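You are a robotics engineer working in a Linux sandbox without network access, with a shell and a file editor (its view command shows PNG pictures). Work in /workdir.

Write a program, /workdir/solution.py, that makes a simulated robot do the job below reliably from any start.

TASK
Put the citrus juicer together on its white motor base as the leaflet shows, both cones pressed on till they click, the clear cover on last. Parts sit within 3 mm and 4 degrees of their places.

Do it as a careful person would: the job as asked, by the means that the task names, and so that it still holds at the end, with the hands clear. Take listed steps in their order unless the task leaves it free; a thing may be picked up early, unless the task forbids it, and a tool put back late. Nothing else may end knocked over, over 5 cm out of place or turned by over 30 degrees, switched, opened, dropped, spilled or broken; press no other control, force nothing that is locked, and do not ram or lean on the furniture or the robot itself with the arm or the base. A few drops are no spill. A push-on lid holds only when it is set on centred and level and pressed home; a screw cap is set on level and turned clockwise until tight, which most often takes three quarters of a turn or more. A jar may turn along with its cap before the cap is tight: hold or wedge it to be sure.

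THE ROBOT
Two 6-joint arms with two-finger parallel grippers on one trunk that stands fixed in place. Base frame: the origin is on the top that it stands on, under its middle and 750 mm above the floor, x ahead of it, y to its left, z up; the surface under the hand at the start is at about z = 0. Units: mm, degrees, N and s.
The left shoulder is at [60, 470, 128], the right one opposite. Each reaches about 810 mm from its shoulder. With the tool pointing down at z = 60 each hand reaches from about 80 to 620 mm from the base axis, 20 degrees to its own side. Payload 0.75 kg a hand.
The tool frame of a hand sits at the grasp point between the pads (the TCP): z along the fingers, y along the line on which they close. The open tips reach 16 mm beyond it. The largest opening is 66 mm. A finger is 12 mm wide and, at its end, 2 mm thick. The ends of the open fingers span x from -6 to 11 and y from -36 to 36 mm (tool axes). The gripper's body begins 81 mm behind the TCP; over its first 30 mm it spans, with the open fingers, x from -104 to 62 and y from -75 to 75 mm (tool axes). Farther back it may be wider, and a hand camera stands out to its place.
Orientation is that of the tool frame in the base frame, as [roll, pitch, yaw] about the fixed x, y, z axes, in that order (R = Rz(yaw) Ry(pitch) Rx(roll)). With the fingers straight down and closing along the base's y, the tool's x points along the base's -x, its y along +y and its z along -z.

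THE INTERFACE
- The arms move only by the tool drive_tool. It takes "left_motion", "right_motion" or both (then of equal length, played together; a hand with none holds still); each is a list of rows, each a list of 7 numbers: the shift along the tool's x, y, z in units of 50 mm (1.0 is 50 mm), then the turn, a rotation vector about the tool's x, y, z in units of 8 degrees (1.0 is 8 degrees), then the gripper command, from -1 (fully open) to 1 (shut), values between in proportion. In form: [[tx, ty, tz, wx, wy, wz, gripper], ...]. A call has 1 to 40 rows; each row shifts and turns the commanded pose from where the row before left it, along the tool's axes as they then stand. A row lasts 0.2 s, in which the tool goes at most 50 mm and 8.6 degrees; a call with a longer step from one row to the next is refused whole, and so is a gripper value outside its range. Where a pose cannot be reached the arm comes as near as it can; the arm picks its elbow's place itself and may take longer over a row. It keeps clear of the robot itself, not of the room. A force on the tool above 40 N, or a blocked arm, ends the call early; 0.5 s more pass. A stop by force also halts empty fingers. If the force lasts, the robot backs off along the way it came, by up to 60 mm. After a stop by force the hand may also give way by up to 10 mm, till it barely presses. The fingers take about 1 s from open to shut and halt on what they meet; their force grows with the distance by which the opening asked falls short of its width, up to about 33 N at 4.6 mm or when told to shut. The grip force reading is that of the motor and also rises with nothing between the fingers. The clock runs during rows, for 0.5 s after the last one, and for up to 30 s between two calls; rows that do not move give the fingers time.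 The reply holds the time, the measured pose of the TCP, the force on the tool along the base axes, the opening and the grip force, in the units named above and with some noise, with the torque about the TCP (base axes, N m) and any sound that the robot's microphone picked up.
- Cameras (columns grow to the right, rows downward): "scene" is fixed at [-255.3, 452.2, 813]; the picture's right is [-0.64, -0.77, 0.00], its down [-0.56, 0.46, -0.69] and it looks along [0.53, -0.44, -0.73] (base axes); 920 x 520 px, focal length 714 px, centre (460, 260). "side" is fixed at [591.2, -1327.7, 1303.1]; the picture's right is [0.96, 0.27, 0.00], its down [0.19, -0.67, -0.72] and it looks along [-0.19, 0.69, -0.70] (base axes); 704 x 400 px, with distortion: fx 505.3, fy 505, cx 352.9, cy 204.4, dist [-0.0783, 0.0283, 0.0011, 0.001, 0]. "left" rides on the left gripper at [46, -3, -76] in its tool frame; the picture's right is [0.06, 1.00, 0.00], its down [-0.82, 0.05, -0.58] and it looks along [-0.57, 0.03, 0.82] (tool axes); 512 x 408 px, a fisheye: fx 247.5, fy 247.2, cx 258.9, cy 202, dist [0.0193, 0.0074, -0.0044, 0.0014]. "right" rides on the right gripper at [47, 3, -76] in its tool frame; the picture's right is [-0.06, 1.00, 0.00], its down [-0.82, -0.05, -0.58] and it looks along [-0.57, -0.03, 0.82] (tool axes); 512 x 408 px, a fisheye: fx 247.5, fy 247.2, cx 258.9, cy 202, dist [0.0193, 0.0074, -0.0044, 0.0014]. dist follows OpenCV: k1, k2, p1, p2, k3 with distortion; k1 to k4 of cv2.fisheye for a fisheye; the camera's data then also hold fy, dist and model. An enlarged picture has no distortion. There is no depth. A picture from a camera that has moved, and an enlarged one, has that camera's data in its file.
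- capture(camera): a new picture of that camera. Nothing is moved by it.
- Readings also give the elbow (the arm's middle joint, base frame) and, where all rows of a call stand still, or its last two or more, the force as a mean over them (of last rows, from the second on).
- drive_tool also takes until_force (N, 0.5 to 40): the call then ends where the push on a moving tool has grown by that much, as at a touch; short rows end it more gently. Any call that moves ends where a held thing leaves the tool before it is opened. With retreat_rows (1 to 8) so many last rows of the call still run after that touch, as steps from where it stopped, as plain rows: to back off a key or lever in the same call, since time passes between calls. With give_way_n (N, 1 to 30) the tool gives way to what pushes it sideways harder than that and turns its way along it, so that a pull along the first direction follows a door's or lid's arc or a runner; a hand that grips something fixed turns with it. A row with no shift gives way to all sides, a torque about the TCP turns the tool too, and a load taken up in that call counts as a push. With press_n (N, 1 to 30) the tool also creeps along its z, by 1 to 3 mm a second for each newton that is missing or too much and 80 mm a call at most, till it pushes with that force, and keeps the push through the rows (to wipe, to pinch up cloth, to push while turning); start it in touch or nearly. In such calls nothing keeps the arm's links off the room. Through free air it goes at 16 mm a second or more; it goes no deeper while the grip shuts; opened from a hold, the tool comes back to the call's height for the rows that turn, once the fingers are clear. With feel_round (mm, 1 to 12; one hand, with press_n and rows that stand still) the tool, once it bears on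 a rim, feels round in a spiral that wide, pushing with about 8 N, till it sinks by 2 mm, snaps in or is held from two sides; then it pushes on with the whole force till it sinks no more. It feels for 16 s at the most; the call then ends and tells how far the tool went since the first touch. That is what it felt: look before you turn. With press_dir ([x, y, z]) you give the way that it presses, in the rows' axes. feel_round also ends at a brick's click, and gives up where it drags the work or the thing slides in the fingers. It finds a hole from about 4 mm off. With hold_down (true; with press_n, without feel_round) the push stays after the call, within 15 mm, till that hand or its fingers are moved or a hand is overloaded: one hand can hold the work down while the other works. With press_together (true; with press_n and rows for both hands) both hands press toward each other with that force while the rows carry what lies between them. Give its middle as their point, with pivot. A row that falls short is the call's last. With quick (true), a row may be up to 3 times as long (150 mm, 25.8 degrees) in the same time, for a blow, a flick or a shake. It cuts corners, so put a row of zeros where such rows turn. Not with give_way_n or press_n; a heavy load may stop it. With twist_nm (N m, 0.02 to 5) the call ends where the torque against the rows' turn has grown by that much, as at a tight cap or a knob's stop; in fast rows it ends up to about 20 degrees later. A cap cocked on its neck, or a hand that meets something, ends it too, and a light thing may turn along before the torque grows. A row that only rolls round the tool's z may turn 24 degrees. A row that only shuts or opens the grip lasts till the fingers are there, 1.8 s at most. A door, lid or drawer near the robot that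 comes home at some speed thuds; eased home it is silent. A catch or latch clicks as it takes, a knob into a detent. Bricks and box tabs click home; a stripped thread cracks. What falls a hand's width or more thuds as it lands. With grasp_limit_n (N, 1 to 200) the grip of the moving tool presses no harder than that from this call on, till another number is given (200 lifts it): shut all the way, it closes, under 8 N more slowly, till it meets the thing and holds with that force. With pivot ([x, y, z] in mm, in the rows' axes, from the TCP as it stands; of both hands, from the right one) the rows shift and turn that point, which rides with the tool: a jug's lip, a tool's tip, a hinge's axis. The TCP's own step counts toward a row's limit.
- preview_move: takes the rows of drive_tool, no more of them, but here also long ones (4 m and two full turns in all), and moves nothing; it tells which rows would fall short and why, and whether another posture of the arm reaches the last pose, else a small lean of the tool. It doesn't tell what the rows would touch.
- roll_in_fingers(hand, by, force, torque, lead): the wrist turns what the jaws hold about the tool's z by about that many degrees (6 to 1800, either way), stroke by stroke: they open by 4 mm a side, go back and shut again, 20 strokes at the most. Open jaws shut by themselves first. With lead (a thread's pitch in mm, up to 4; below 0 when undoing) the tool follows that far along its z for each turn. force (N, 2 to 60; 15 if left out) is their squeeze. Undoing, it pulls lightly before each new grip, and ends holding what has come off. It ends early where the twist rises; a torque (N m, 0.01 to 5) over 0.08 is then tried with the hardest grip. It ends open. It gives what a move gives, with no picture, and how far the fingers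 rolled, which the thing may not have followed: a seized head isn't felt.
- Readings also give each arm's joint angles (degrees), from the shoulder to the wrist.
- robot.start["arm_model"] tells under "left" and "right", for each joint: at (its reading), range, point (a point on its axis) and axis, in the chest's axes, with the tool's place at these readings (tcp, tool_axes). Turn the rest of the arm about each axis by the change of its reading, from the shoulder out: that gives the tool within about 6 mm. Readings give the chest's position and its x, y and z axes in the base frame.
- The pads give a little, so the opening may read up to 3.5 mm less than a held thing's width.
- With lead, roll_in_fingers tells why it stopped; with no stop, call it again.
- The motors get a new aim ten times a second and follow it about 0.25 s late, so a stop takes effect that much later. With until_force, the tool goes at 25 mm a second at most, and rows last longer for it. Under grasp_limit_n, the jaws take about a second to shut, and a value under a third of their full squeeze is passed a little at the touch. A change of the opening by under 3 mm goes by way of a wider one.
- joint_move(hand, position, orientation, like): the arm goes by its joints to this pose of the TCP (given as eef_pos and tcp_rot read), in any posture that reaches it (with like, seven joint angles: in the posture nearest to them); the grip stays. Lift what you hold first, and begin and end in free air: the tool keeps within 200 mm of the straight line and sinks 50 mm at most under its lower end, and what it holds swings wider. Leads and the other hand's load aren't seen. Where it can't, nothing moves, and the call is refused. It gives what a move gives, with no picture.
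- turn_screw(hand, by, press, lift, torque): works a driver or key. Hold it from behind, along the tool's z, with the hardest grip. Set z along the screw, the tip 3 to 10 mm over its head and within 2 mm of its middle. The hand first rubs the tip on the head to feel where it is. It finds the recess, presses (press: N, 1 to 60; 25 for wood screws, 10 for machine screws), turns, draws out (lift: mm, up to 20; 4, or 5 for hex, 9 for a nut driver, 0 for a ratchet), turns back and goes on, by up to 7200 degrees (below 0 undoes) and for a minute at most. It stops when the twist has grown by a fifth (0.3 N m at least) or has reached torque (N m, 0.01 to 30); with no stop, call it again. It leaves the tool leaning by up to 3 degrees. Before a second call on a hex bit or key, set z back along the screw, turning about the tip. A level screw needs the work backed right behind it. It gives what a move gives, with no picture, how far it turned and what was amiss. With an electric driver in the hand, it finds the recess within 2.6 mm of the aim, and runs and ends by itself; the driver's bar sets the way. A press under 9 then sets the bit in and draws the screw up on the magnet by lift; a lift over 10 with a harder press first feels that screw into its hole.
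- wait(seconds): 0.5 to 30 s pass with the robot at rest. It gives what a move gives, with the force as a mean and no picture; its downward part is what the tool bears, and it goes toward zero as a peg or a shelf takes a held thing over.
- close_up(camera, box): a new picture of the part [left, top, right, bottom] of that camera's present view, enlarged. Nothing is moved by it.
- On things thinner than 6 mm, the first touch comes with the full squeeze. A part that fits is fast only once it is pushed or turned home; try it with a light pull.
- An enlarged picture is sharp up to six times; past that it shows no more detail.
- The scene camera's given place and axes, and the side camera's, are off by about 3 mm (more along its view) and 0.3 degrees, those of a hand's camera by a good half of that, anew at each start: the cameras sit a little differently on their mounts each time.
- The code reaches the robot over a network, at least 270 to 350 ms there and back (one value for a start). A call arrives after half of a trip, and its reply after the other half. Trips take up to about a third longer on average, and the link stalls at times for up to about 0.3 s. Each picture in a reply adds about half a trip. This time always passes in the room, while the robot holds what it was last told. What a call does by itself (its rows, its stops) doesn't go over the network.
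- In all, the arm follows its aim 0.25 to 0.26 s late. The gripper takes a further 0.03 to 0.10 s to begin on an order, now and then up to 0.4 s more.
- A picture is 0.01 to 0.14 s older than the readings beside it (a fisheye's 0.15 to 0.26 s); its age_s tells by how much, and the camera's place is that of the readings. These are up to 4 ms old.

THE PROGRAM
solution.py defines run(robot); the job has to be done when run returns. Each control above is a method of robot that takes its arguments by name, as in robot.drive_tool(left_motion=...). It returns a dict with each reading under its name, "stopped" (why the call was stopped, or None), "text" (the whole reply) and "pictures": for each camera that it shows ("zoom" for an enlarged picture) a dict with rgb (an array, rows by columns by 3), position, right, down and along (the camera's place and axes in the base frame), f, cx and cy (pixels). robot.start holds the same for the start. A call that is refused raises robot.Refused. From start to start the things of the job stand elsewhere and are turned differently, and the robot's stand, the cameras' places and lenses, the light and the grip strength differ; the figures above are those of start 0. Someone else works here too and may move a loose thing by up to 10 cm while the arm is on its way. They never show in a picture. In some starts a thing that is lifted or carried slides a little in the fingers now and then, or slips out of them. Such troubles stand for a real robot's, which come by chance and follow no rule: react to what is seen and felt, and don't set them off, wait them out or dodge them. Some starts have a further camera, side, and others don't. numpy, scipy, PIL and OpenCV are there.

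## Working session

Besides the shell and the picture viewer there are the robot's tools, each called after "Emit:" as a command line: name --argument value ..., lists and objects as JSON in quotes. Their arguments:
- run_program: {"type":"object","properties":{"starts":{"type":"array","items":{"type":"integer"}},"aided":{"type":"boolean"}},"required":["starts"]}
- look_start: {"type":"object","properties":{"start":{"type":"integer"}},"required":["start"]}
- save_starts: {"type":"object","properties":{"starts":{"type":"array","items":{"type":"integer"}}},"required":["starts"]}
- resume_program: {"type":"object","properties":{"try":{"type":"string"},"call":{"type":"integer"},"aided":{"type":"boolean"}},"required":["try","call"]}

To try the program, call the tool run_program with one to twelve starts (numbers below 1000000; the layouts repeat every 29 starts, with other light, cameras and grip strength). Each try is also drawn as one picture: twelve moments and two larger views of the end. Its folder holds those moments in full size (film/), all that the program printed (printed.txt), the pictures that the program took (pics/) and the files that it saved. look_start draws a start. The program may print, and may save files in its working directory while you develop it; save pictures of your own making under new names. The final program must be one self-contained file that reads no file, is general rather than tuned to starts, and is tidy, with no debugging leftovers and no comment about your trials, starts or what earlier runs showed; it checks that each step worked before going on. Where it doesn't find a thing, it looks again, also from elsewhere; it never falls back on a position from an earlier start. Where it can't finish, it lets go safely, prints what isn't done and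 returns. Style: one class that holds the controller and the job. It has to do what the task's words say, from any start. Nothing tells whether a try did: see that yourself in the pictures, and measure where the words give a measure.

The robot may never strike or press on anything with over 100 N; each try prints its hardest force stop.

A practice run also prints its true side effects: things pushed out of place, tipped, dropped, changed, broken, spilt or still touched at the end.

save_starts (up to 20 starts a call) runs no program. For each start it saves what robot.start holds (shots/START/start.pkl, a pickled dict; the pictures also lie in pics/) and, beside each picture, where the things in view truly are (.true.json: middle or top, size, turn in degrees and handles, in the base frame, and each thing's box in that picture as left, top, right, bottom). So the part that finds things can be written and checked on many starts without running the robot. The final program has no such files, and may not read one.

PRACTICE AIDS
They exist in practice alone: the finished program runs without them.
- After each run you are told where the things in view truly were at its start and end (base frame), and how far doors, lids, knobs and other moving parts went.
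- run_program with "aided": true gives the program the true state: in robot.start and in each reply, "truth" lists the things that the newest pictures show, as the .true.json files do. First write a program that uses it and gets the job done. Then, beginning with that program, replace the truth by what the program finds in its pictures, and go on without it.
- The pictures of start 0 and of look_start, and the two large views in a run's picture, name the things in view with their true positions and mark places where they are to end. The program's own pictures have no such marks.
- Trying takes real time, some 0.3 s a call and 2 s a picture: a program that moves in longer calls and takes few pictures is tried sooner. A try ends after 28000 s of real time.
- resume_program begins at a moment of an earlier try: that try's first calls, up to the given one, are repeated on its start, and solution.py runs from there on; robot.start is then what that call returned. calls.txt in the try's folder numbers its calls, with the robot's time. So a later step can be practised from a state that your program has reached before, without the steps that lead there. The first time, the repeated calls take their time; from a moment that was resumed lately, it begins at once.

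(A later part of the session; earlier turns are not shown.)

```bash
cd /workdir && cat src/p3_vision.py
```

```text
    # ---------------------------------------------------------------- pictures

    @staticmethod
    def view(picture):
        """A picture with its camera; blind marks the black parts of the hand and of the lens."""
        axes = Rotation.from_matrix(np.array([picture['right'], picture['down'], picture['along']]).T).as_matrix()
        image = cv2.GaussianBlur(picture['rgb'].astype(np.float32), (0, 0), .8)
        dark = ((image.max(axis=2) < 40) & (np.ptp(image, axis=2) < 14)).astype(np.uint8)
        blind = cv2.dilate(cv2.morphologyEx(dark, cv2.MORPH_OPEN, np.ones((7, 7))), np.ones((7, 7)))
        return Bag(pose=frame(picture['position'], axes), image=image, blind=blind, masks={},
                   logs=np.log(cv2.GaussianBlur(image, (0, 0), 1.2) + 10),
                   focal=np.array([picture['f'], picture.get('fy', picture['f'])]),
                   centre=np.array([picture['cx'], picture['cy']]),
                   fisheye=np.r_[picture['dist'][::-1], 1] if picture.get('model') == 'fisheye' else None)

    @staticmethod
    def project(view, points):
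        """The pixels at which points show."""
        local = apply(invert(view.pose), points)
        radius = norm(local[..., :2], axis=-1) + 1e-9
        if view.fisheye is None:
            scale = 1 / np.maximum(local[..., 2], 1e-3)
        else:
            angle = np.arctan2(radius, local[..., 2])
            scale = angle * np.polyval(view.fisheye, np.minimum(angle, 1.5) ** 2) / radius
        return local[..., :2] * scale[..., None] * view.focal + view.centre

    @staticmethod
    def rays(view, pixels):
        """The directions in which pixels look."""
        flat = (pixels - view.centre) / view.focal
        radius = norm(flat, axis=-1, keepdims=True) + 1e-9
        angle = np.arctan(radius)
        for _ in range(0 if view.fisheye is None else 6):
            angle = radius / np.polyval(view.fisheye, np.minimum(angle, 1.5) ** 2)
        return np.concatenate([np.sin(angle) * flat / radius, np.cos(angle)], axis=-1) @ view.pose[:3, :3].T

    @staticmethod
    def sample(image, pixels, outside=0):
        """An image's values between its pixels."""
        spots = np.clip(pixels - .5, -9, 9999).astype(np.float32).reshape(len(pixels), -1, 2)
        values = cv2.remap(image, spots, None, cv2.INTER_LINEAR, borderValue=(outside,) * 3)
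        return values.reshape(pixels.shape[:-1] + image.shape[2:])

    def shows(self, view, pixels):
        """Which pixels lie in the picture and are not covered by the hand or the leaflet."""
        return self.sample(view.blind, pixels, outside=1) == 0

    def photograph(self, arm, points=None):
        """A picture of the hand's camera, enlarged round the given points, with the camera's true pose."""
        self.call('wait', seconds=.5)
        arm.lens.pose = self.tool(arm) @ arm.mount
        size = np.array(arm.lens.blind.shape[::-1])
        low, high = np.zeros(2), size
        if points is not None:
            pixels = np.clip(self.project(arm.lens, points), 0, size)
            low, high = pixels.min(axis=0), pixels.max(axis=0)
        if max(high - low) > 280:
            view = self.view(self.call('capture', camera=arm.name)['pictures'][arm.name])
        else:
            half = max(*(high - low) / 2, 45)
            middle = np.clip((low + high) / 2, half, size - half)
            box = np.r_[middle - half, middle + half].tolist()
            view = self.view(self.call('close_up', camera=arm.name, box=box)['pictures']['zoom'])
        view.arm, view.q = arm, arm.q
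        self.correct(view)
        for side in (-1, 1):
            self.blank(view, apply(self.tool(arm), (FINGER_HULL + (0, arm.opening / 2, 0)) * (1, side, 1)))
        self.find_table_colour(view)
        return view

    def find_table_colour(self, view):
        """Notes the logarithm of the table's colour as the camera sees it; a clipped channel follows the one below."""
        pixels = self.project(view, np.mgrid[0:640:20, -560:560:20, 0:1].reshape(3, -1).T)[None]
        table = self.sample(view.logs, pixels)[self.shows(view, pixels)]
        if view.fisheye is not None and len(table) > 100:
            warmth = np.argsort(table @ ORANGE)
            view.arm.table = colour = np.median(table[warmth[len(table) // 2:len(table) * 5 // 6]], axis=0)
            for channel, more in ((1, .33), (0, .22)):
                if colour[channel] > CLIPPED:
                    colour[channel] = max(colour[channel], colour[channel + 1] + more)
        view.table = view.arm.table

    @staticmethod
    def tinted(view, tint):
        """Ones where a picture has this tint, or may have it under a clipped channel."""
        if tint not in view.masks:
            logs = np.log(view.image + 10)
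            misses = logs - view.table - (tint[0], 0, tint[1]) - tint[2]
            red, green, blue = np.moveaxis(np.where(logs > CLIPPED, np.maximum(misses, misses[..., 2:]), misses), 2, 0)
            misses = np.dstack([red - green, blue - green, green]) / (.18, .65 * abs(tint[1]), .65)
            view.masks[tint] = (norm(misses, axis=2) < 1).astype(np.float32)
        return view.masks[tint]

    def blank(self, view, corners):
        """Leaves out the part of a picture that a body with these corners covers."""
        points = np.concatenate([np.linspace(a, b, 8) for a, b in itertools.combinations(corners, 2)])
        hull = cv2.convexHull(np.clip(self.project(view, points), -3000, 3000).astype(np.int32))
        cv2.fillConvexPoly(view.blind, hull, 1)
        cv2.polylines(view.blind, [hull], True, 1, 5)

    def correct(self, view):
        """Brings a picture's camera pose up to date; the error that is bound to a posture fades as the arm moves on."""
        arm, slot = view.arm, slice(view.arm.slot + 6, view.arm.slot + 12)
        kept = np.exp(-norm(view.q - arm.last_look) / (60 * DEG))
        arm.posture, arm.last_look = arm.posture * kept, view.q
        self.doubt[slot, :] *= kept
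        self.doubt[:, slot] *= kept
        self.doubt[slot, slot] += np.diag(POSTURE_ERROR ** 2) * (1 - kept ** 2)
        view.pose = self.tool(arm, view.q) @ arm.mount

    # ---------------------------------------------------------------- outlines

    def blocks(self, profile, points, directions):
        """Which rays from these points run into a body of revolution."""
        key = tuple(profile)
        if key not in self.solids:
            solid = np.zeros((480, 300), np.uint8)
            cv2.fillPoly(solid, [np.round((np.array(profile) + (0, 10)) * 64).astype(np.int32)], 1, shift=4)
            self.solids[key] = cv2.erode(solid, np.ones((3, 3)), borderType=cv2.BORDER_REPLICATE)
        radius, top = np.max(profile, axis=0)
        offset = points - UP * top / 2
        nearest = -dot(offset, directions)
        half = np.sqrt(np.maximum(nearest ** 2 - dot(offset, offset) + radius ** 2 + top ** 2 / 4, 0))
        near = np.flatnonzero((half > 0) & (nearest + half > .6))
        lengths = np.linspace(np.maximum(nearest - half, .6)[near], (nearest + half)[near], 140, axis=1)
        probes = points[near, None] + directions[near, None] * lengths[..., None]
        columns = np.minimum(np.hypot(probes[..., 0], probes[..., 1]) * 4 + .5, 299).astype(int)
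        rows = np.clip((probes[..., 2] + 10) * 4 + .5, 0, 479).astype(int)
        blocked = np.zeros(len(points), bool)
        blocked[near] = self.solids[key][rows, columns].any(axis=1)
        return blocked

    def stands_out(self, profile, points, sight):
        """Which points have the body neither before nor behind them."""
        return ~self.blocks(profile, points, sight) & ~self.blocks(profile, points, -sight)

    @staticmethod
    def revolve(radial, angles):
        radial = np.broadcast_to(radial, (len(angles), 2))
        return np.c_[radial[:, 0] * np.cos(angles), radial[:, 0] * np.sin(angles), radial[:, 1]]

    @staticmethod
    def edge(points, tangents, towards, cues, eye):
        """Rows of point, tangent, normal across the line of sight on the side of towards, and two cues."""
        normals = unit(np.cross(tangents, points - eye))
        normals *= np.sign(dot(normals, towards))[:, None]
        return np.c_[points, np.broadcast_to(tangents, points.shape), normals,
                     np.tile(np.r_[cues[0], cues[-1]], (len(points), 1))]

    def circle(self, radius, height, gap):
        angles = np.linspace(0, 2 * np.pi, max(24, int(2 * np.pi * radius / gap)), endpoint=False)
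        return angles, self.revolve((radius, height), angles), self.revolve((1, 0), angles + np.pi / 2)

    def line(self, start, end, towards, cues, eye, gap):
        count = max(1, int(norm(end - start) / gap))
        points = start + (end - start) * (np.arange(count)[:, None] + .5) / count
        return self.edge(points, unit(end - start), towards, cues, eye)

    def silhouette(self, profile, skip, cues, eye, gap):
        """The edges that part a body of revolution from its background."""
        corners = np.array(profile, float)
        sides = np.roll(corners, -1, axis=0) - corners
        normals = unit(sides[:, ::-1] * (1, -1))
        edges = []
        for i, (radius, height) in enumerate(corners):
            before, after = normals[i - 1], normals[i]
            if radius > 0 and i not in skip and before[0] * after[1] > before[1] * after[0]:
                angles, points, tangents = self.circle(radius, height, gap)
                rim = dot(self.revolve(before, angles), eye - points) * dot(self.revolve(after, angles), eye - points)
                edges.append(self.edge(points, tangents, -self.revolve(before + after, angles), cues, eye)[rim < 0])
            cosine = after @ (radius, height - eye[2]) / (after[0] * norm(eye[:2]) + 1e-9)
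            if radius > 0 and after[0] > .05 and abs(cosine) < 1:
                for angle in np.arctan2(eye[1], eye[0]) + np.array([[-1], [1]]) * np.arccos(cosine):
                    start, side, outward = (self.revolve(v, angle)[0] for v in (corners[i], sides[i], after))
                    edges.append(self.line(start, start + side, -outward, cues, eye, gap))
        edges = np.concatenate(edges)
        return edges[self.stands_out(profile, edges[:, :3] - .4 * edges[:, 6:9], unit(edges[:, :3] - eye))]

    def bar_silhouette(self, pose, low, high, cues, eye, gap):
        """The silhouette of a box with these corners in the given frame."""
        middle, half = (np.array(high) + low) / 2, (np.array(high) - low) / 2
        seen_from, edges = apply(invert(pose), eye) - middle, []
        for along, a, b in ((0, 1, 2), (1, 2, 0), (2, 0, 1)):
            for sign_a, sign_b in itertools.product((-1, 1), repeat=2):
                if (sign_a * seen_from[a] > half[a]) != (sign_b * seen_from[b] > half[b]):
                    outward = np.eye(3)[a] * sign_a + np.eye(3)[b] * sign_b
                    start, end = apply(pose, [middle + half * (outward + s * np.eye(3)[along]) for s in (-1, 1)])
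                    edges.append(self.line(start, end, -pose[:3, :3] @ outward, cues, eye, gap))
        return np.concatenate(edges)

    def outline(self, shape, eye, gap):
        """The edges that a part shows from this eye, in the part's frame."""
        edges = [self.silhouette(shape.profile, shape.skip, shape.cues, eye, gap)]
        if hasattr(shape, 'knob'):
            edges.append(self.silhouette(shape.knob, (), [GREEN], eye, gap / 2))
        if hasattr(shape, 'blades'):
            root, end, half, top = shape.blades
            for angle in (0, 120 * DEG, 240 * DEG):
                blade = self.bar_silhouette(yawed(angle), (root, -half, 0), (end, half, top), shape.cues, eye, gap)
                free = self.stands_out(shape.profile, blade[:, :3], unit(blade[:, :3] - eye))
                edges.append(blade[free & (norm(blade[:, :2], axis=1) > root + 1)])
        for radius, height, direction, *cues in shape.rings:
            angles, points, tangents = self.circle(radius, height, gap)
            towards = self.revolve(direction, angles)
            ring = self.edge(points, tangents, towards, cues, eye)
            shown = dot(ring[:, 6:9], towards) > .15
            if not shape.clear:
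                shown &= ~self.blocks(shape.profile, points, unit(eye - points))
            edges.append(ring[shown])
        edges = np.concatenate(edges)
        if hasattr(shape, 'blades') and unit(eye)[2] > .85:  # from above, the sweep's walls mirror what is below
            return edges[edges[:, 2] >= shape.blades[3] - .1]
        return edges

    def part_edges(self, view, part, pose, gap_pixels=5):
        """The part's edges that no other part hides."""
        eye = view.pose[:3, 3]
        gap = max(norm(eye - pose[:3, 3]) / view.focal[0] * gap_pixels, .8)
        edges = self.outline(part.shape, apply(invert(pose), eye), gap)
        points = apply(pose, edges[:, :3] + .3 * edges[:, 6:9])
        shown = np.ones(len(edges), bool)
        if part.name == 'cover' and abs(pose[2, 3] - part.shape.seat) < 8:  # its rim does not show on the strainer
            shown = edges[:, 2] > 0
        for other in self.parts.values():
            if other is not part and self.whereabouts(other) is not None and not other.shape.clear:
                into = invert(self.whereabouts(other))
                local = apply(into, points)
                shown &= ~self.blocks(other.shape.profile, local, unit(apply(into, eye) - local))
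        return edges[shown]

    def whereabouts(self, part):
        """A part's pose, standing or held, or None if it is not known."""
        for arm in self.arms:
            if arm.held is part:
                return self.tool(arm) @ arm.grasp
        return part.pose

    # ---------------------------------------------------------------- fitting

    def find_edges(self, view, pose, edges, reach):
        """Seeks each edge along its normal. Gives the pixels, which were found, which are in view, and pixels a mm."""
        points = apply(pose, edges[:, :3])
        pixels = self.project(view, points)
        along = unit(self.project(view, apply(pose, edges[:, :3] + .05 * edges[:, 3:6])) - pixels)
        across = along[:, ::-1] * (-1, 1)
        scale = dot(self.project(view, apply(pose, edges[:, :3] + .05 * edges[:, 6:9])) - pixels, across) / .05
        across *= np.sign(scale)[:, None]
        steps, each = np.arange(-reach - 2, reach + 2.1, .5), np.arange(len(edges))
        probes = pixels[:, None] + steps[:, None] * across[:, None]
        colours = sum(self.sample(view.image, probes + shift * along[:, None]) for shift in (-1.5, 0, 1.5)) / 3
        blind = ~self.shows(view, probes)
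        blind |= np.any((probes < 3) | (probes > np.array(view.blind.shape[::-1]) - 3), axis=-1)
        cues = np.einsum('nsc,nkc->nks', np.log(colours + 10), edges[:, 9:].reshape(-1, 2, 3))
        rise = np.gradient(cues, .5, axis=2).max(axis=1) * ~blind
        peaks = (rise >= np.roll(rise, 1, 1)) & (rise >= np.roll(rise, -1, 1)) & (np.abs(steps) <= reach)
        merit = peaks * np.sqrt(np.maximum(rise, 0)) * np.exp(-.5 * (steps / (.8 * reach)) ** 2)
        best = merit.argmax(axis=1)
        in_view = ~blind[:, len(steps) // 2] & (apply(invert(view.pose), points)[:, 2] > 5)
        found = in_view & (merit[each, best] > 0) & (rise[each, best] > .012)
        best = np.clip(best, 4, len(steps) - 5)
        slope = np.gradient(dot(colours, (colours[each, best + 4] - colours[each, best - 4])[:, None]), axis=1)
        best += slope[each[:, None], best[:, None] + np.arange(-2, 3)].argmax(axis=1) - 2
        before, at, after = (slope[each, best + i] for i in (-1, 0, 1))
        offsets = steps[best] + .5 * np.clip(.5 * (before - after) / np.minimum(before - 2 * at + after, -1e-6), -1, 1)
        return pixels + offsets[:, None] * across, found, in_view, np.abs(scale) + 1e-6

    def fit(self, view, edges_at, expected, doubt, start=None, reaches=(10, 6, 4, 3)):
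        """The pose at which a model's edges lie best on the picture's, given an expected pose and its variances."""
        pose = expected if start is None else start
        prior = np.linalg.inv(doubt)
        result = Bag(pose=pose, share=0, count=0, seen=0, shown=0)
        for reach in reaches:
            edges = edges_at(pose)
            if len(edges) < 8:
                return result
            pixels, found, in_view, scale = self.find_edges(view, pose, edges, reach)
            sight, tolerance = self.rays(view, pixels), max(reach / 3, .7)
            for _ in range(6):
                levers, tangents, normals = (edges[:, i:i + 3] @ pose[:3, :3].T for i in (0, 3, 6))
                planes = unit(np.cross(sight, tangents))
                planes *= (np.sign(dot(planes, normals)) * scale)[:, None]
                errors = dot(planes, levers + pose[:3, 3] - view.pose[:3, 3])
                slopes = np.c_[planes, np.cross(levers, planes)]
                weights = found / (1 + (errors / tolerance) ** 2) ** 2 / (8 * tolerance ** 2)
                information = slopes.T @ (slopes * weights[:, None])
                pull = slopes.T @ (weights * errors) + prior @ between(expected, pose)
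                pose = moved(pose, -np.linalg.solve(information + prior, pull))
        good = found & (np.abs(errors) < 1.3)
        return Bag(pose=pose, information=information, evidence=(information + prior) @ between(expected, pose),
                   share=good.sum() / max(in_view.sum(), 1), count=good.sum(), seen=in_view.mean(),
                   shown=in_view.sum(), edges=edges, good=good, in_view=in_view)

    def contrast(self, view, edges, poses, blur, tint=None):
        """For many poses of the same edges, how well the picture changes across them, and to the tint if given."""
        turned = poses[:, :3, :3].transpose(0, 2, 1)
        inside, outside = (self.project(view, (edges[:, :3] + side * edges[:, 6:9]) @ turned + poses[:, None, :3, 3])
                           for side in (blur * (.6 if tint else 1), -blur))
        change = np.swapaxes(self.sample(view.logs, inside) - self.sample(view.logs, outside), 0, 1)
        change = np.clip(4 * np.maximum(change @ edges[:, 9:12, None], change @ edges[:, 12:, None])[..., 0].T, -1, 1)
        if tint:
            mask = self.tinted(view, tint)
            change = np.minimum(change, self.sample(mask, inside) - self.sample(mask, outside) / 2)
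        seen = self.shows(view, inside) & self.shows(view, outside)
        return np.sum(change * seen, axis=1) / np.maximum(seen.sum(axis=1), .7 * len(edges))

    def fit_part(self, view, part, expected, doubt):
        """Fits a part, from the expected pose and from the best of many others within the doubt."""
        def edges_at(pose):
            return self.part_edges(view, part, pose)

        results = [self.fit(view, edges_at, expected, doubt)]
        pixel = norm(expected[:3, 3] - view.pose[:3, 3]) / view.focal[0]
        width = np.sqrt(np.diag(doubt)[:3].max()) + part.shape.radius * np.sqrt(doubt[3, 3])
        edges = self.part_edges(view, part, expected, gap_pixels=10)
        if (results[0].share < .8 or width > 8 * pixel) and len(edges) >= 8:
            steps = np.random.default_rng(0).normal(size=(1500, 6)) @ np.linalg.cholesky(doubt).T * 1.3
            poses = frames(expected[:3, 3] + steps[:, :3], steps[:, 3:]) @ frame(rotation=expected[:3, :3])
            merit = self.contrast(view, edges, poses, np.clip(width / 4, 2 * pixel, 3 + pixel))
            for i in np.argsort(-merit)[:2]:
                results.append(self.fit(view, edges_at, expected, doubt, poses[i], (16, 10, 6, 4, 3)))
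        return max(results, key=lambda result: result.share * min(1, result.count / 40))

    # ---------------------------------------------------------------- calibration

    def expect(self, part, pose, doubt):
        """Replaces what was known of a part's pose."""
        part.pose = pose
        self.doubt[part.slot, :] = self.doubt[:, part.slot] = 0
        self.doubt[part.slot, part.slot] = doubt

    def sensitivity(self, view, origin, part=None):
        """How the apparent pose of a part, or else of the fingers, follows each of the filter's unknowns."""
        arm, axes = view.arm, view.pose[:3, :3]
        slopes = np.zeros((6, len(self.doubt)))
        slopes[:3, arm.slot + 12:arm.slot + 15] = slopes[3:, arm.slot + 15:arm.slot + 18] = -axes
        slopes[:3, arm.slot + 15:arm.slot + 18] = -np.cross(axes.T, origin - view.pose[:3, 3]).T
        if part:
            slopes[:, arm.slot:arm.slot + 12] = np.tile(-self.jacobian(arm, view.q + arm.steady, origin), 2)
            slopes[:, part.slot] = np.eye(6)
        return slopes

    def learn(self, view, slopes, result, noise):
        """The filter's update with one fit."""
        gain = self.doubt @ slopes.T @ np.linalg.inv(
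            np.eye(6) + result.information @ (slopes @ self.doubt @ slopes.T + noise))
        step = gain @ result.evidence
        self.doubt -= gain @ result.information @ slopes @ self.doubt
        self.doubt = (self.doubt + self.doubt.T) / 2
        for arm in self.arms:
            steady, posture, mount = step[arm.slot:arm.slot + 18].reshape(3, 6)
            arm.steady, arm.posture = arm.steady + steady, arm.posture + posture
            arm.mount = arm.mount @ frame(mount[:3], turn(mount[3:]))
        for part in self.parts.values():
            if part.pose is not None:
                part.pose = moved(part.pose, step[part.slot])
        self.correct(view)

    def calibrate_mount(self, arm):
        """Finds where the camera sits on the hand from the outline of the open fingers."""
        corners = [(FINGER_EDGE + (0, arm.opening / 2, 0)) * (1, side, 1) for side in (-1, 1)]
        view = self.photograph(arm, apply(self.tool(arm), np.concatenate(corners)))
        view.blind[:] = 0
        tool, eye = self.tool(arm, view.q), arm.mount[:3, 3]
        edges = np.concatenate([self.line(a, b, finger.mean(axis=0) - (a + b) / 2, [DARK], eye, .6)
                                for finger in corners for a, b in zip(finger, finger[1:])])
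        slopes, noise = self.sensitivity(view, tool[:3, 3]), spread(.1, .25, .03, .03)
        result = self.fit(view, lambda pose: edges, tool, slopes @ self.doubt @ slopes.T + noise,
                          reaches=(24, 16, 10, 6, 4, 3))
        arm.calibrated = result.share > .6
        if arm.calibrated:
            self.learn(view, slopes, result, noise)

    def measure(self, view, part, least=.55):
        """Refines a standing part's pose, and with it the calibration, if the picture shows it where it is expected."""
        self.correct(view)
        slopes, noise = self.sensitivity(view, part.pose[:3, 3], part), spread(.2, .3, .35, .5)
        doubt = slopes @ self.doubt @ slopes.T + noise
        result = self.fit_part(view, part, part.pose, 4 * doubt)
        shift = between(part.pose, result.pose)
        result.surprise = np.sqrt(shift @ np.linalg.solve(doubt, shift))
        result.accepted = result.share > least and result.count >= 15 and result.surprise < 7
        if result.accepted:
            self.learn(view, slopes, result, noise)
        if part.shape.spokes and result.share > .35 and self.steepness(view, part) > .8 and view.fisheye is not None:
            self.find_turn(view, part)
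        return result

    def surroundings(self, part, margin):
        """Points round a part, to aim a picture at."""
        shape, angles = part.shape, np.arange(12) * 30 * DEG
        rings = [self.revolve((shape.radius + margin, height), angles) for height in (-margin, shape.height + margin)]
        return apply(self.whereabouts(part), np.concatenate(rings))

    def top_of(self, part):
        return self.surroundings(part, 0)[:, 2].max()
```

```bash
cd /workdir && cat src/p4_plan.py src/p5_search.py
```

```text
    # ---------------------------------------------------------------- planning

    @staticmethod
    def hand_points(opening):
        """Points all over the hand, and how much room each should have."""
        fingers = [(x, side * (opening / 2 + y), z) for side in (-1, 1)
                   for z, xs, ys in ((16, (-1, 9), (0, 2)), (8, (-4, 10), (1, 5)), (0, (-7, 12), (2, 9)),
                                     (-15, (-12, 15), (3, 16)), (-30, (-18, 18), (5, 24)), (-45, (-24, 20), (6, 32)),
                                     (-60, (-28, 22), (8, 42))) for x in xs for y in ys]
        body = [(x, y, z) for z in (-81, -111, -150) for x, half in ((62, 25), (35, 75), (0, 75), (-35, 75), (-70, 45),
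                                                                      (-104, 30)) for y in np.linspace(-half, half, 5)]
        body += [(x, y, -70) for x in (35, 60) for y in (-18, 18)] + [(-115, y, -130) for y in (-30, 30)]
        points = np.array(fingers + body, float)
        return points, np.interp(points[:, 2], (-70, 0, 16), (9, 2, .5))

    def distance_to(self, shape, points):
        """Distance from points in a part's frame to the part."""
        key = id(shape)
        if key not in self.fields:
            free = np.ones((600, 400), np.uint8)
            bodies = [getattr(shape, 'body', shape.profile), getattr(shape, 'knob', shape.profile[:1])]
            if hasattr(shape, 'blades'):
                bodies.append([(0, 0), (shape.blades[1], 0), shape.blades[1::2], (0, shape.blades[3])])
            for body in bodies:
                cv2.fillPoly(free, [np.round((np.array(body) + (0, 100)) * 2).astype(np.int32)], 0)
            self.fields[key] = cv2.distanceTransform(free, cv2.DIST_L2, 5) / 2
        columns = np.minimum(2 * np.hypot(points[:, 0], points[:, 1]) + .5, 399).astype(int)
        return self.fields[key][np.clip(2 * (points[:, 2] + 100) + .5, 0, 599).astype(int), columns]

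    def room(self, arm, points, ignore=None, parked=False):
        """Distance from each point to the nearest thing: table, mast, arms, leaflet and standing parts."""
        gaps = [points[:, 2], norm(points[:, :2], axis=1) - 55]
        for other in self.arms:
            across = norm(points[:, :2] - other.shoulder[:2], axis=1)
            gaps += [np.maximum(across - 62, points[:, 2] - 170), np.maximum(across - 110, points[:, 2] - 12)]
            if other is not arm:
                hand = self.home(other) if parked else self.tool(other)
                gaps.append(norm(points - apply(hand, (0, 0, -110)), axis=1) - 150)
        if self.leaflet is not None:
            x, y, z = apply(invert(self.leaflet), points).T
            gaps.append(np.maximum.reduce([np.abs(x) - 220, .5 * z - .866 * y - 10, y - 200, z - 272]))
        for part in self.parts.values():
            if part is not ignore and part.pose is not None:
                local = apply(invert(part.pose), points)
                gaps.append(self.distance_to(part.shape, local))
                if part.name == 'jug':
                    gaps.append(norm(np.maximum(np.abs(local - (-80, 0, 35)) - (17, 8, 25), 0), axis=1))
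        return np.min(gaps, axis=0)

    def posture_cost(self, arm, poses, opening, ignore):
        """How awkward and how cramped these tool poses are: over 20 if too cramped, infinite if out of reach."""
        joints = [self.joints_for(arm, pose) for pose in poses]
        freedom = min(self.freedom(arm, q) for q in joints)
        if freedom < 0:
            return np.inf
        points, wanted = self.hand_points(opening)
        spare = self.room(arm, np.concatenate([apply(pose, points) for pose in poses]), ignore, parked=True)
        spare = spare / np.tile(wanted, len(poses))
        return (3 * max(0, 1 - freedom / (18 * DEG)) ** 2 + 4 * max(0, 1 - spare.min() / 3) ** 2
                + 20 * np.sum(spare < .8) + (joints[0][3] / (60 * DEG)) ** 2 + (joints[0][5] / (130 * DEG)) ** 2)

    @staticmethod
    def grasp_for(part, lean, side):
        """The tool pose in the part's frame, heading along its x."""
        radius, height = part.shape.hold
        tip = (radius, 0, height) if part.name == 'sweep' else (0, side * radius, height)
        deeper = 2.5 if part.name == 'spindle' and abs(lean) > 30 * DEG else 0
        return hand_pose(np.array(tip, float), 0, lean) @ frame((0, 0, deeper))

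    def seat_of(self, part, height=None):
        """Where the part belongs, or where it has to be at this height on its way there."""
        base, spindle, strainer = (self.parts[name] for name in ('base', 'spindle', 'strainer'))
        height = part.shape.seat if height is None else height
        centre = base.pose[:3, 3]
        if part.name == 'cover' and height > part.shape.seat + 2:
            centre = (centre + strainer.pose[:3, 3]) / 2
        elif part.name != 'cover' and height > 102 and spindle.seated:
            centre = apply(spindle.pose, UP * spindle.shape.height)
        return frame((*centre[:2], height))

    def stack_top(self):
        return max(part.shape.seat + part.shape.height for part in self.parts.values() if part.seated)

    def placing(self, arm, part, in_hand, target, lift):
        """The best turn about the upright in which to set the held part on a target, and its cost."""
        options = []
        for yaw in np.arange(24) * 15 * DEG:
            poses = [raised(target @ yawed(yaw) @ invert(in_hand), height) for height in (0, lift)]
            options.append((self.posture_cost(arm, poses, part.shape.width + 8, part), yaw))
        return min(options)

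    def plan(self, part):
        """Chooses the arm and the grasp that suit both the place where the part stands and its seat."""
        shape, best = part.shape, Bag(cost=np.inf)
        yaws = np.arange(0, 360, 120 if part.name == 'sweep' else 15) * DEG
        leans = [-20, -10, 0, 10, 17, 24, 30, 36] if part.pose[2, 2] > .8 else [*range(-82, -30, 7), *range(33, 90, 7)]
        sides = (-1, 1) if part.name == 'strainer' else (1,)
        for arm, lean, side in itertools.product(self.arms, np.array(leans) * DEG, sides):
            grasp = self.grasp_for(part, lean, side)
            placing = self.placing(arm, part, invert(grasp), self.seat_of(part), self.stack_top() + HOVER - shape.seat)
            base_cost = ((lean - 5 * DEG) / (25 * DEG)) ** 2 + placing[0]
            for yaw in yaws if base_cost < best.cost else ():
                turned = yawed(yaw) @ grasp
                poses = [raised(part.pose @ turned, lift) for lift in (0, 25, 60)]
                cost = base_cost + self.posture_cost(arm, poses, shape.gape, part)
                if cost < best.cost:
                    best = Bag(cost=cost, arm=arm, grasp=turned, lean=lean)
        if best.cost > CRAMPED - 10:
            self.forget(part)
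            raise self.Trouble(f'no hand can bring the {part.name} to its place')
        return best

    def home(self, arm):
        """A high pose beside the work."""
        inward = -np.sign(arm.shoulder[1])
        return hand_pose(arm.shoulder * (1, 1, 0) + (250, 40 * inward, 270), 10 * DEG * inward, 0)

    def go_to(self, arm, goal, still=0):
        """Takes the hand, and what it holds, to a pose by a clear route; if it can, up first and down last."""
        points, wanted = self.hand_points(arm.opening)
        if arm.held:
            load = apply(invert(self.tool(arm)), self.surroundings(arm.held, 0))
            points, wanted = np.r_[points, load, [arm.grasp[:3, 3]]], np.r_[wanted, np.full(len(load) + 1, 5)]
        start, routes = self.tool(arm), []
        rise, fall = (max(round(way * (goal[2, 3] - start[2, 3])), 0) for way in (1, -1))
        for lift, drop, by_home in itertools.product({0, 50, 100, 160, 220, rise}, {0, 30, 70, 130, fall}, (0, 1)):
            poses = (raised(start, lift), self.home(arm), raised(goal, drop), goal)
            used = (lift > 25, by_home, drop > 25, True)
            stations = [self.joints_for(arm, pose) for pose in itertools.compress(poses, used)]
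            if min(self.freedom(arm, q) for q in stations) > -4 * DEG:
                routes.append((abs(lift - rise) + abs(drop - fall) + 400 * by_home, stations))
        best, at_start = (-np.inf, None), self.room(arm, apply(start, points), arm.held)
        for _, stations in sorted(routes, key=lambda route: route[0]):
            path = np.concatenate([np.linspace(a, b, 3 + int(norm(b - a) / (5 * DEG)))[1:]
                                   for a, b in zip([arm.q] + stations, stations)])
            tools = np.array([self.tool(arm, q) for q in path])
            gaps = self.room(arm, np.concatenate([apply(tool, points) for tool in tools]), arm.held)
            gone, to_go = (norm((tools - end)[:, :2, 3], axis=1)[:, None] for end in (start, goal))
            needed = np.minimum(np.minimum(wanted, at_start) + .3 * gone, wanted + np.minimum(.3 * to_go, 20))
            spare = np.min(gaps.reshape(len(tools), -1) - needed)
            best = max(best, (spare, stations), key=lambda route: route[0])
            if spare > -.5:
                break
        if best[0] < -12:
            raise self.Trouble(f'the {arm.name} arm finds no free way')
        self.swing(arm, best[1], 110 if arm.held else 180, still)

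    # ---------------------------------------------------------------- searching

    def floor_under(self, points, part):
        """The height of what the part would rest on at each point; NaN where it is out of range or has no room."""
        near = (np.abs(points[:, 0] - 300) < 380) & (np.abs(points[:, 1]) < 680) & (norm(points[:, :2], axis=1) > 55)
        heights = np.where(near, part.seated * part.shape.seat, np.nan)
        for other in self.parts.values():
            if other is not part and other.pose is not None and other.name != 'sweep':
                inside = norm((points - other.pose[:3, 3])[:, :2], axis=1) < other.shape.radius
                may_catch = other.shape.floor and part.lost is not None and part.shape.radius < 60
                heights[inside] = other.pose[2, 3] + other.shape.floor if may_catch else np.nan
        return heights

    def likeness(self, view, shape, edges, poses):
        """Like contrast; the small parts have to show their tint as well."""
        if shape.radius > 60:
            return self.contrast(view, edges, poses, 4)
        return self.contrast(view, edges, poses, 2.5, shape.tint)

    def scan(self, view, part):
        """Tries the part's outline wherever its tint shows, on the table and on the parts that may have caught it."""
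        shape, eye = part.shape, view.pose[:3, 3]
        stride = 3 if shape.radius > 60 else 2
        rows, columns = np.nonzero((self.tinted(view, shape.tint) > view.blind)[::stride, ::stride])
        sight = self.rays(view, stride * np.c_[columns, rows] + .5)
        sight = sight[sight[:, 2] < -.4]
        floors = [other.pose[2, 3] + other.shape.floor for other in self.parts.values()
                  if other.shape.floor and other.pose is not None]
        merits, poses = [np.zeros(0)], [np.zeros((0, 4, 4))]
        for floor, rest in itertools.product([part.seated * shape.seat] + floors, self.rests(part)):
            spot = apply(rest, shape.spot) + floor * UP
            rest = frame((-spot[0], -spot[1], floor)) @ rest
            away = sight * (spot[2] - eye[2]) / sight[:, 2:] * (1, 1, 0)
            away = away[self.floor_under(eye + away, part) == floor]
            bands = norm(away, axis=1) // 60
            for band in np.unique(bands):
                offsets = away[bands == band]
                seen_from = apply(invert(rest), (-norm(offsets, axis=1).mean(), 0, eye[2]))
                edges = self.outline(shape, seen_from, max(shape.radius, shape.height) / 5)
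                bearings = np.arctan2(offsets[:, 1:2], offsets[:, :1])
                poses.append(frames(eye * (1, 1, 0) + offsets, bearings * UP) @ rest)
                merits.append(self.likeness(view, shape, edges, poses[-1]))
        poses, best = np.concatenate(poses), []
        merits = np.concatenate(merits) - self.unlikeliness(part, poses[:, :3, 3])
        while len(best) < 3 and len(merits) and merits.max() > .12:
            best.append(poses[merits.argmax()])
            merits[norm(poses[:, :3, 3] - best[-1][:3, 3], axis=1) < 25] = 0
        return best

    @staticmethod
    def unlikeliness(part, places):
        """What speaks against places: that they are far from where the part was lost, or have misled before."""
        far = 0 if part.lost is None else np.maximum(norm((places - part.lost)[..., :2], axis=-1) - 130, 0) / 1500
        return far + sum(.05 * (norm(places - place, axis=-1) < 20) for place in part.mistaken)

    def appraise(self, view, part, pose, widely=False):
        """How well a picture shows the part at or near this pose, and what share of it is in view."""
        self.correct(view)
        slopes = self.sensitivity(view, pose[:3, 3], part)
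        slopes[:, part.slot] = 0
        doubt = slopes @ self.doubt @ slopes.T + spread(10, .5, .5, 8)
        if widely:
            result = self.fit_part(view, part, pose, doubt)
        else:
            result = self.fit(view, lambda at: self.part_edges(view, part, at), pose, doubt, reaches=(8, 5, 3))
        if result.count < 12:
            return 0, result.seen * (result.shown > 20)
        return (result.share + self.likeness(view, part.shape, result.edges, result.pose[None])[0]) / 2, result.seen

    def candidates(self, part, views):
        """The places at which the pictures best agree on the part, as (agreement, pose, picture)."""
        found, handled = [], part.origin is not None and self.parts['base'].pose is not None
        for view in views:
            self.correct(view)
            for pose in self.scan(view, part) + ([self.seat_of(part)] if handled else []):
                quality, seen = self.appraise(view, part, pose)
                found.append((quality * min(seen / .8, 1), self.unlikeliness(part, pose[:3, 3]), pose, view))
        tried = []
        for quality, against, pose, first in sorted(found, key=lambda candidate: candidate[1] - candidate[0]):
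            if quality > .38 and len(tried) < 4 and all(norm((pose - other)[:3, 3]) > 45 for other in tried):
                tried.append(pose)
                others = [self.appraise(view, part, pose, widely=True) for view in views
                          if view is not first and self.in_sight(view, part, pose)]
                qualities, seen = np.array([(quality, 1), (.3, .6)] + others).T
                yield np.average(qualities, weights=seen ** 3) - against, pose, first

    def rests(self, part):
        """The poses in which a part may rest on a floor; after the first survey it may have fallen over."""
        rests = [yawed(angle * DEG) for angle in range(0, 120 if part.name == 'sweep' else 1, 10)]
        for tilt in part.shape.lies if self.surveys > 1 else ():
            radii, heights = np.transpose(part.shape.profile)
            lift = np.max(radii * np.sin(tilt * DEG) - heights * np.cos(tilt * DEG))
            rests += [yawed(angle * DEG) @ frame(lift * UP, turn((0, tilt * DEG, 0))) for angle in range(0, 360, 12)]
        return rests

    def identify(self, part, views):
        """Seeks a part in these pictures and measures it in all that show it."""
        _, pose, first = max([(part.shape.sure, None, None), *self.candidates(part, views)], key=lambda found: found[0])
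        if first is not None:
            self.expect(part, pose, spread(25, .2, .05, 8) if part.seated or pose[2, 3] < 1 else spread(15, 2, 4, 8))
            if part.seated:
                self.restack(part)
            for view in sorted(views, key=lambda view: view is not first):
                if view is first or self.in_sight(view, part, part.pose):
                    self.measure(view, part, least=.45 if view is first else .7)

    def find_turn(self, view, part):
        """Turns a part's pose to where a picture shows its green spokes: the jug's handle or the sweep's blades."""
        directions, inner, outer, height = part.shape.spokes
        angles = np.arange(-180, 180, 2) * DEG / len(directions)
        points = np.stack([apply(part.pose, self.revolve((radius, height), angles + direction * DEG))
                           for radius in np.linspace(inner, outer, 6) for direction in directions])
        pixels = self.project(view, points)
        green = self.sample(view.logs, pixels) @ GREEN
        green = np.mean(np.clip(green - np.median(green), 0, .25) * self.shows(view, pixels), axis=0)
        green = cv2.GaussianBlur(np.tile(green, 3), (0, 0), 2)[len(angles):-len(angles), 0]
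        if green.max() > .08 + green[len(angles) // 2]:
            part.pose = part.pose @ yawed(angles[green.argmax()])

    def find_leaflet(self, views):
        """Finds the leaflet, which the hands have to keep clear of and whose pictures are not to be taken for parts."""
        middle = LEAFLET.mean(axis=0)
        edges = np.concatenate([self.line(a, b, middle - a - (b - a) / 2, [LIGHT], middle + (0, -866, 500), 30)
                                for a, b in zip(LEAFLET, np.roll(LEAFLET, 1, axis=0))])
        best = np.array([470, 0, -90 * DEG])
        for steps, counts in ((16, (9, 18, 5)), (4, (4, 4, 4))):
            grid = np.stack(np.meshgrid(*[np.arange(-n, n + 1) for n in counts]), axis=-1).reshape(-1, 3)
            grid = best + grid * steps * (1, 1, DEG / 3)
            poses = frames(grid * (1, 1, 0), grid * UP)
            merits = sum(self.contrast(view, edges, poses, 2 + steps / 2) for view in views)
            best = grid[merits.argmax()]
        if merits.max() > .5:
            self.leaflet = poses[merits.argmax()]

    @staticmethod
    def steepness(view, part):
        return unit(view.pose[:3, 3] - part.pose[:3, 3])[2]

    def in_sight(self, view, part, pose):
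        middle = apply(pose, [UP * part.shape.height / 2])
        return (self.shows(view, self.project(view, middle)[None])[0, 0]
                and unit(middle[0] - view.pose[:3, 3]) @ view.pose[:3, 2] > .5)

    def landmark(self):
        """The part by which the half-built juicer is known."""
        return self.parts['strainer' if self.parts['strainer'].seated else 'base']

    def review(self, view, sought=None):
        """Refines the parts that a picture shows well, and forgets the movable ones that are no longer there."""
        for part in self.parts.values():
            if part.pose is not None and (part is sought or self.in_sight(view, part, part.pose)):
                result = self.measure(view, part, least=.68)
                plain = part is sought or self.steepness(view, part) > .5 and result.seen > .8
                if plain and result.shown > 20 and result.share < .3 and (not part.seated or part is self.landmark()):
                    self.forget(part)

    def forget(self, part):
        """Gives up a part's place; with a seated part that of the whole juicer."""
        part.mistaken.append(part.pose[:3, 3])
        for other in self.parts.values():
            if other is part or other.seated and part.seated:
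                other.pose = None

    def restack(self, landmark):
        """Takes the other seated parts to be where the landmark is, and as uncertain."""
        for part in self.parts.values():
            if part.seated and part is not landmark:
                self.expect(part, frame((*landmark.pose[:2, 3], part.shape.seat)), spread(1, .3, .3, 8))
                across, same = (slice(slot.start, slot.start + 2) for slot in (part.slot, landmark.slot))
                self.doubt[across, :] += self.doubt[same, :]
                self.doubt[:, across] += self.doubt[:, same]

    def overlook(self, shift, heading):
        """Pictures of the table from each free hand, taken from so far outward and with such a heading."""
        views = []
        for arm in self.arms:
            self.park(arm)
        for arm in (arm for arm in self.arms if not arm.held):
            side = np.sign(arm.shoulder[1])
            self.set_opening(arm, 66)
            for x, y, lean in ((200, 230, -12), (290, 250, 8), (335, 220, 30)):
                tip = np.array([x + max(shift, 0) / 6, side * (y + shift), 300 + min(shift, 0) / 3])
                self.go_to(arm, hand_pose(tip, side * heading * DEG, lean * DEG), still=2)
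                if not arm.calibrated:
                    self.calibrate_mount(arm)
                views.append(self.photograph(arm))
            self.park(arm)
        return views

    def survey(self, needed):
        """Looks over the table if a part is missing, and again from other places while it is not found."""
        for shift, heading in ((0, 0), (90, -20), (-110, 20), (180, 10)):
            missing = [part for part in self.parts.values() if self.whereabouts(part) is None]
            urgent = [part for part in missing if part is needed or part is self.landmark()]
            if not missing or not urgent and shift < 0:
                return
            self.surveys += 1
            views = self.overlook(shift, heading)
            for view in views:
                self.review(view)
            for names in (('cover', 'jug', 'strainer', 'base'), ('large cone', 'small cone', 'spindle', 'sweep')):
                for part in (self.parts[name] for name in names):
                    if self.whereabouts(part) is None and (not part.seated or part is self.landmark()):
                        self.identify(part, views)
                for view in views:
                    self.correct(view)
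                if self.leaflet is None:
                    self.find_leaflet(views)
                for view in views if self.leaflet is not None else ():
                    self.blank(view, apply(self.leaflet, LEAFLET))
        for part in urgent:
            if part.pose is None:
                raise self.Trouble(f'the {part.name} is not to be found')
```

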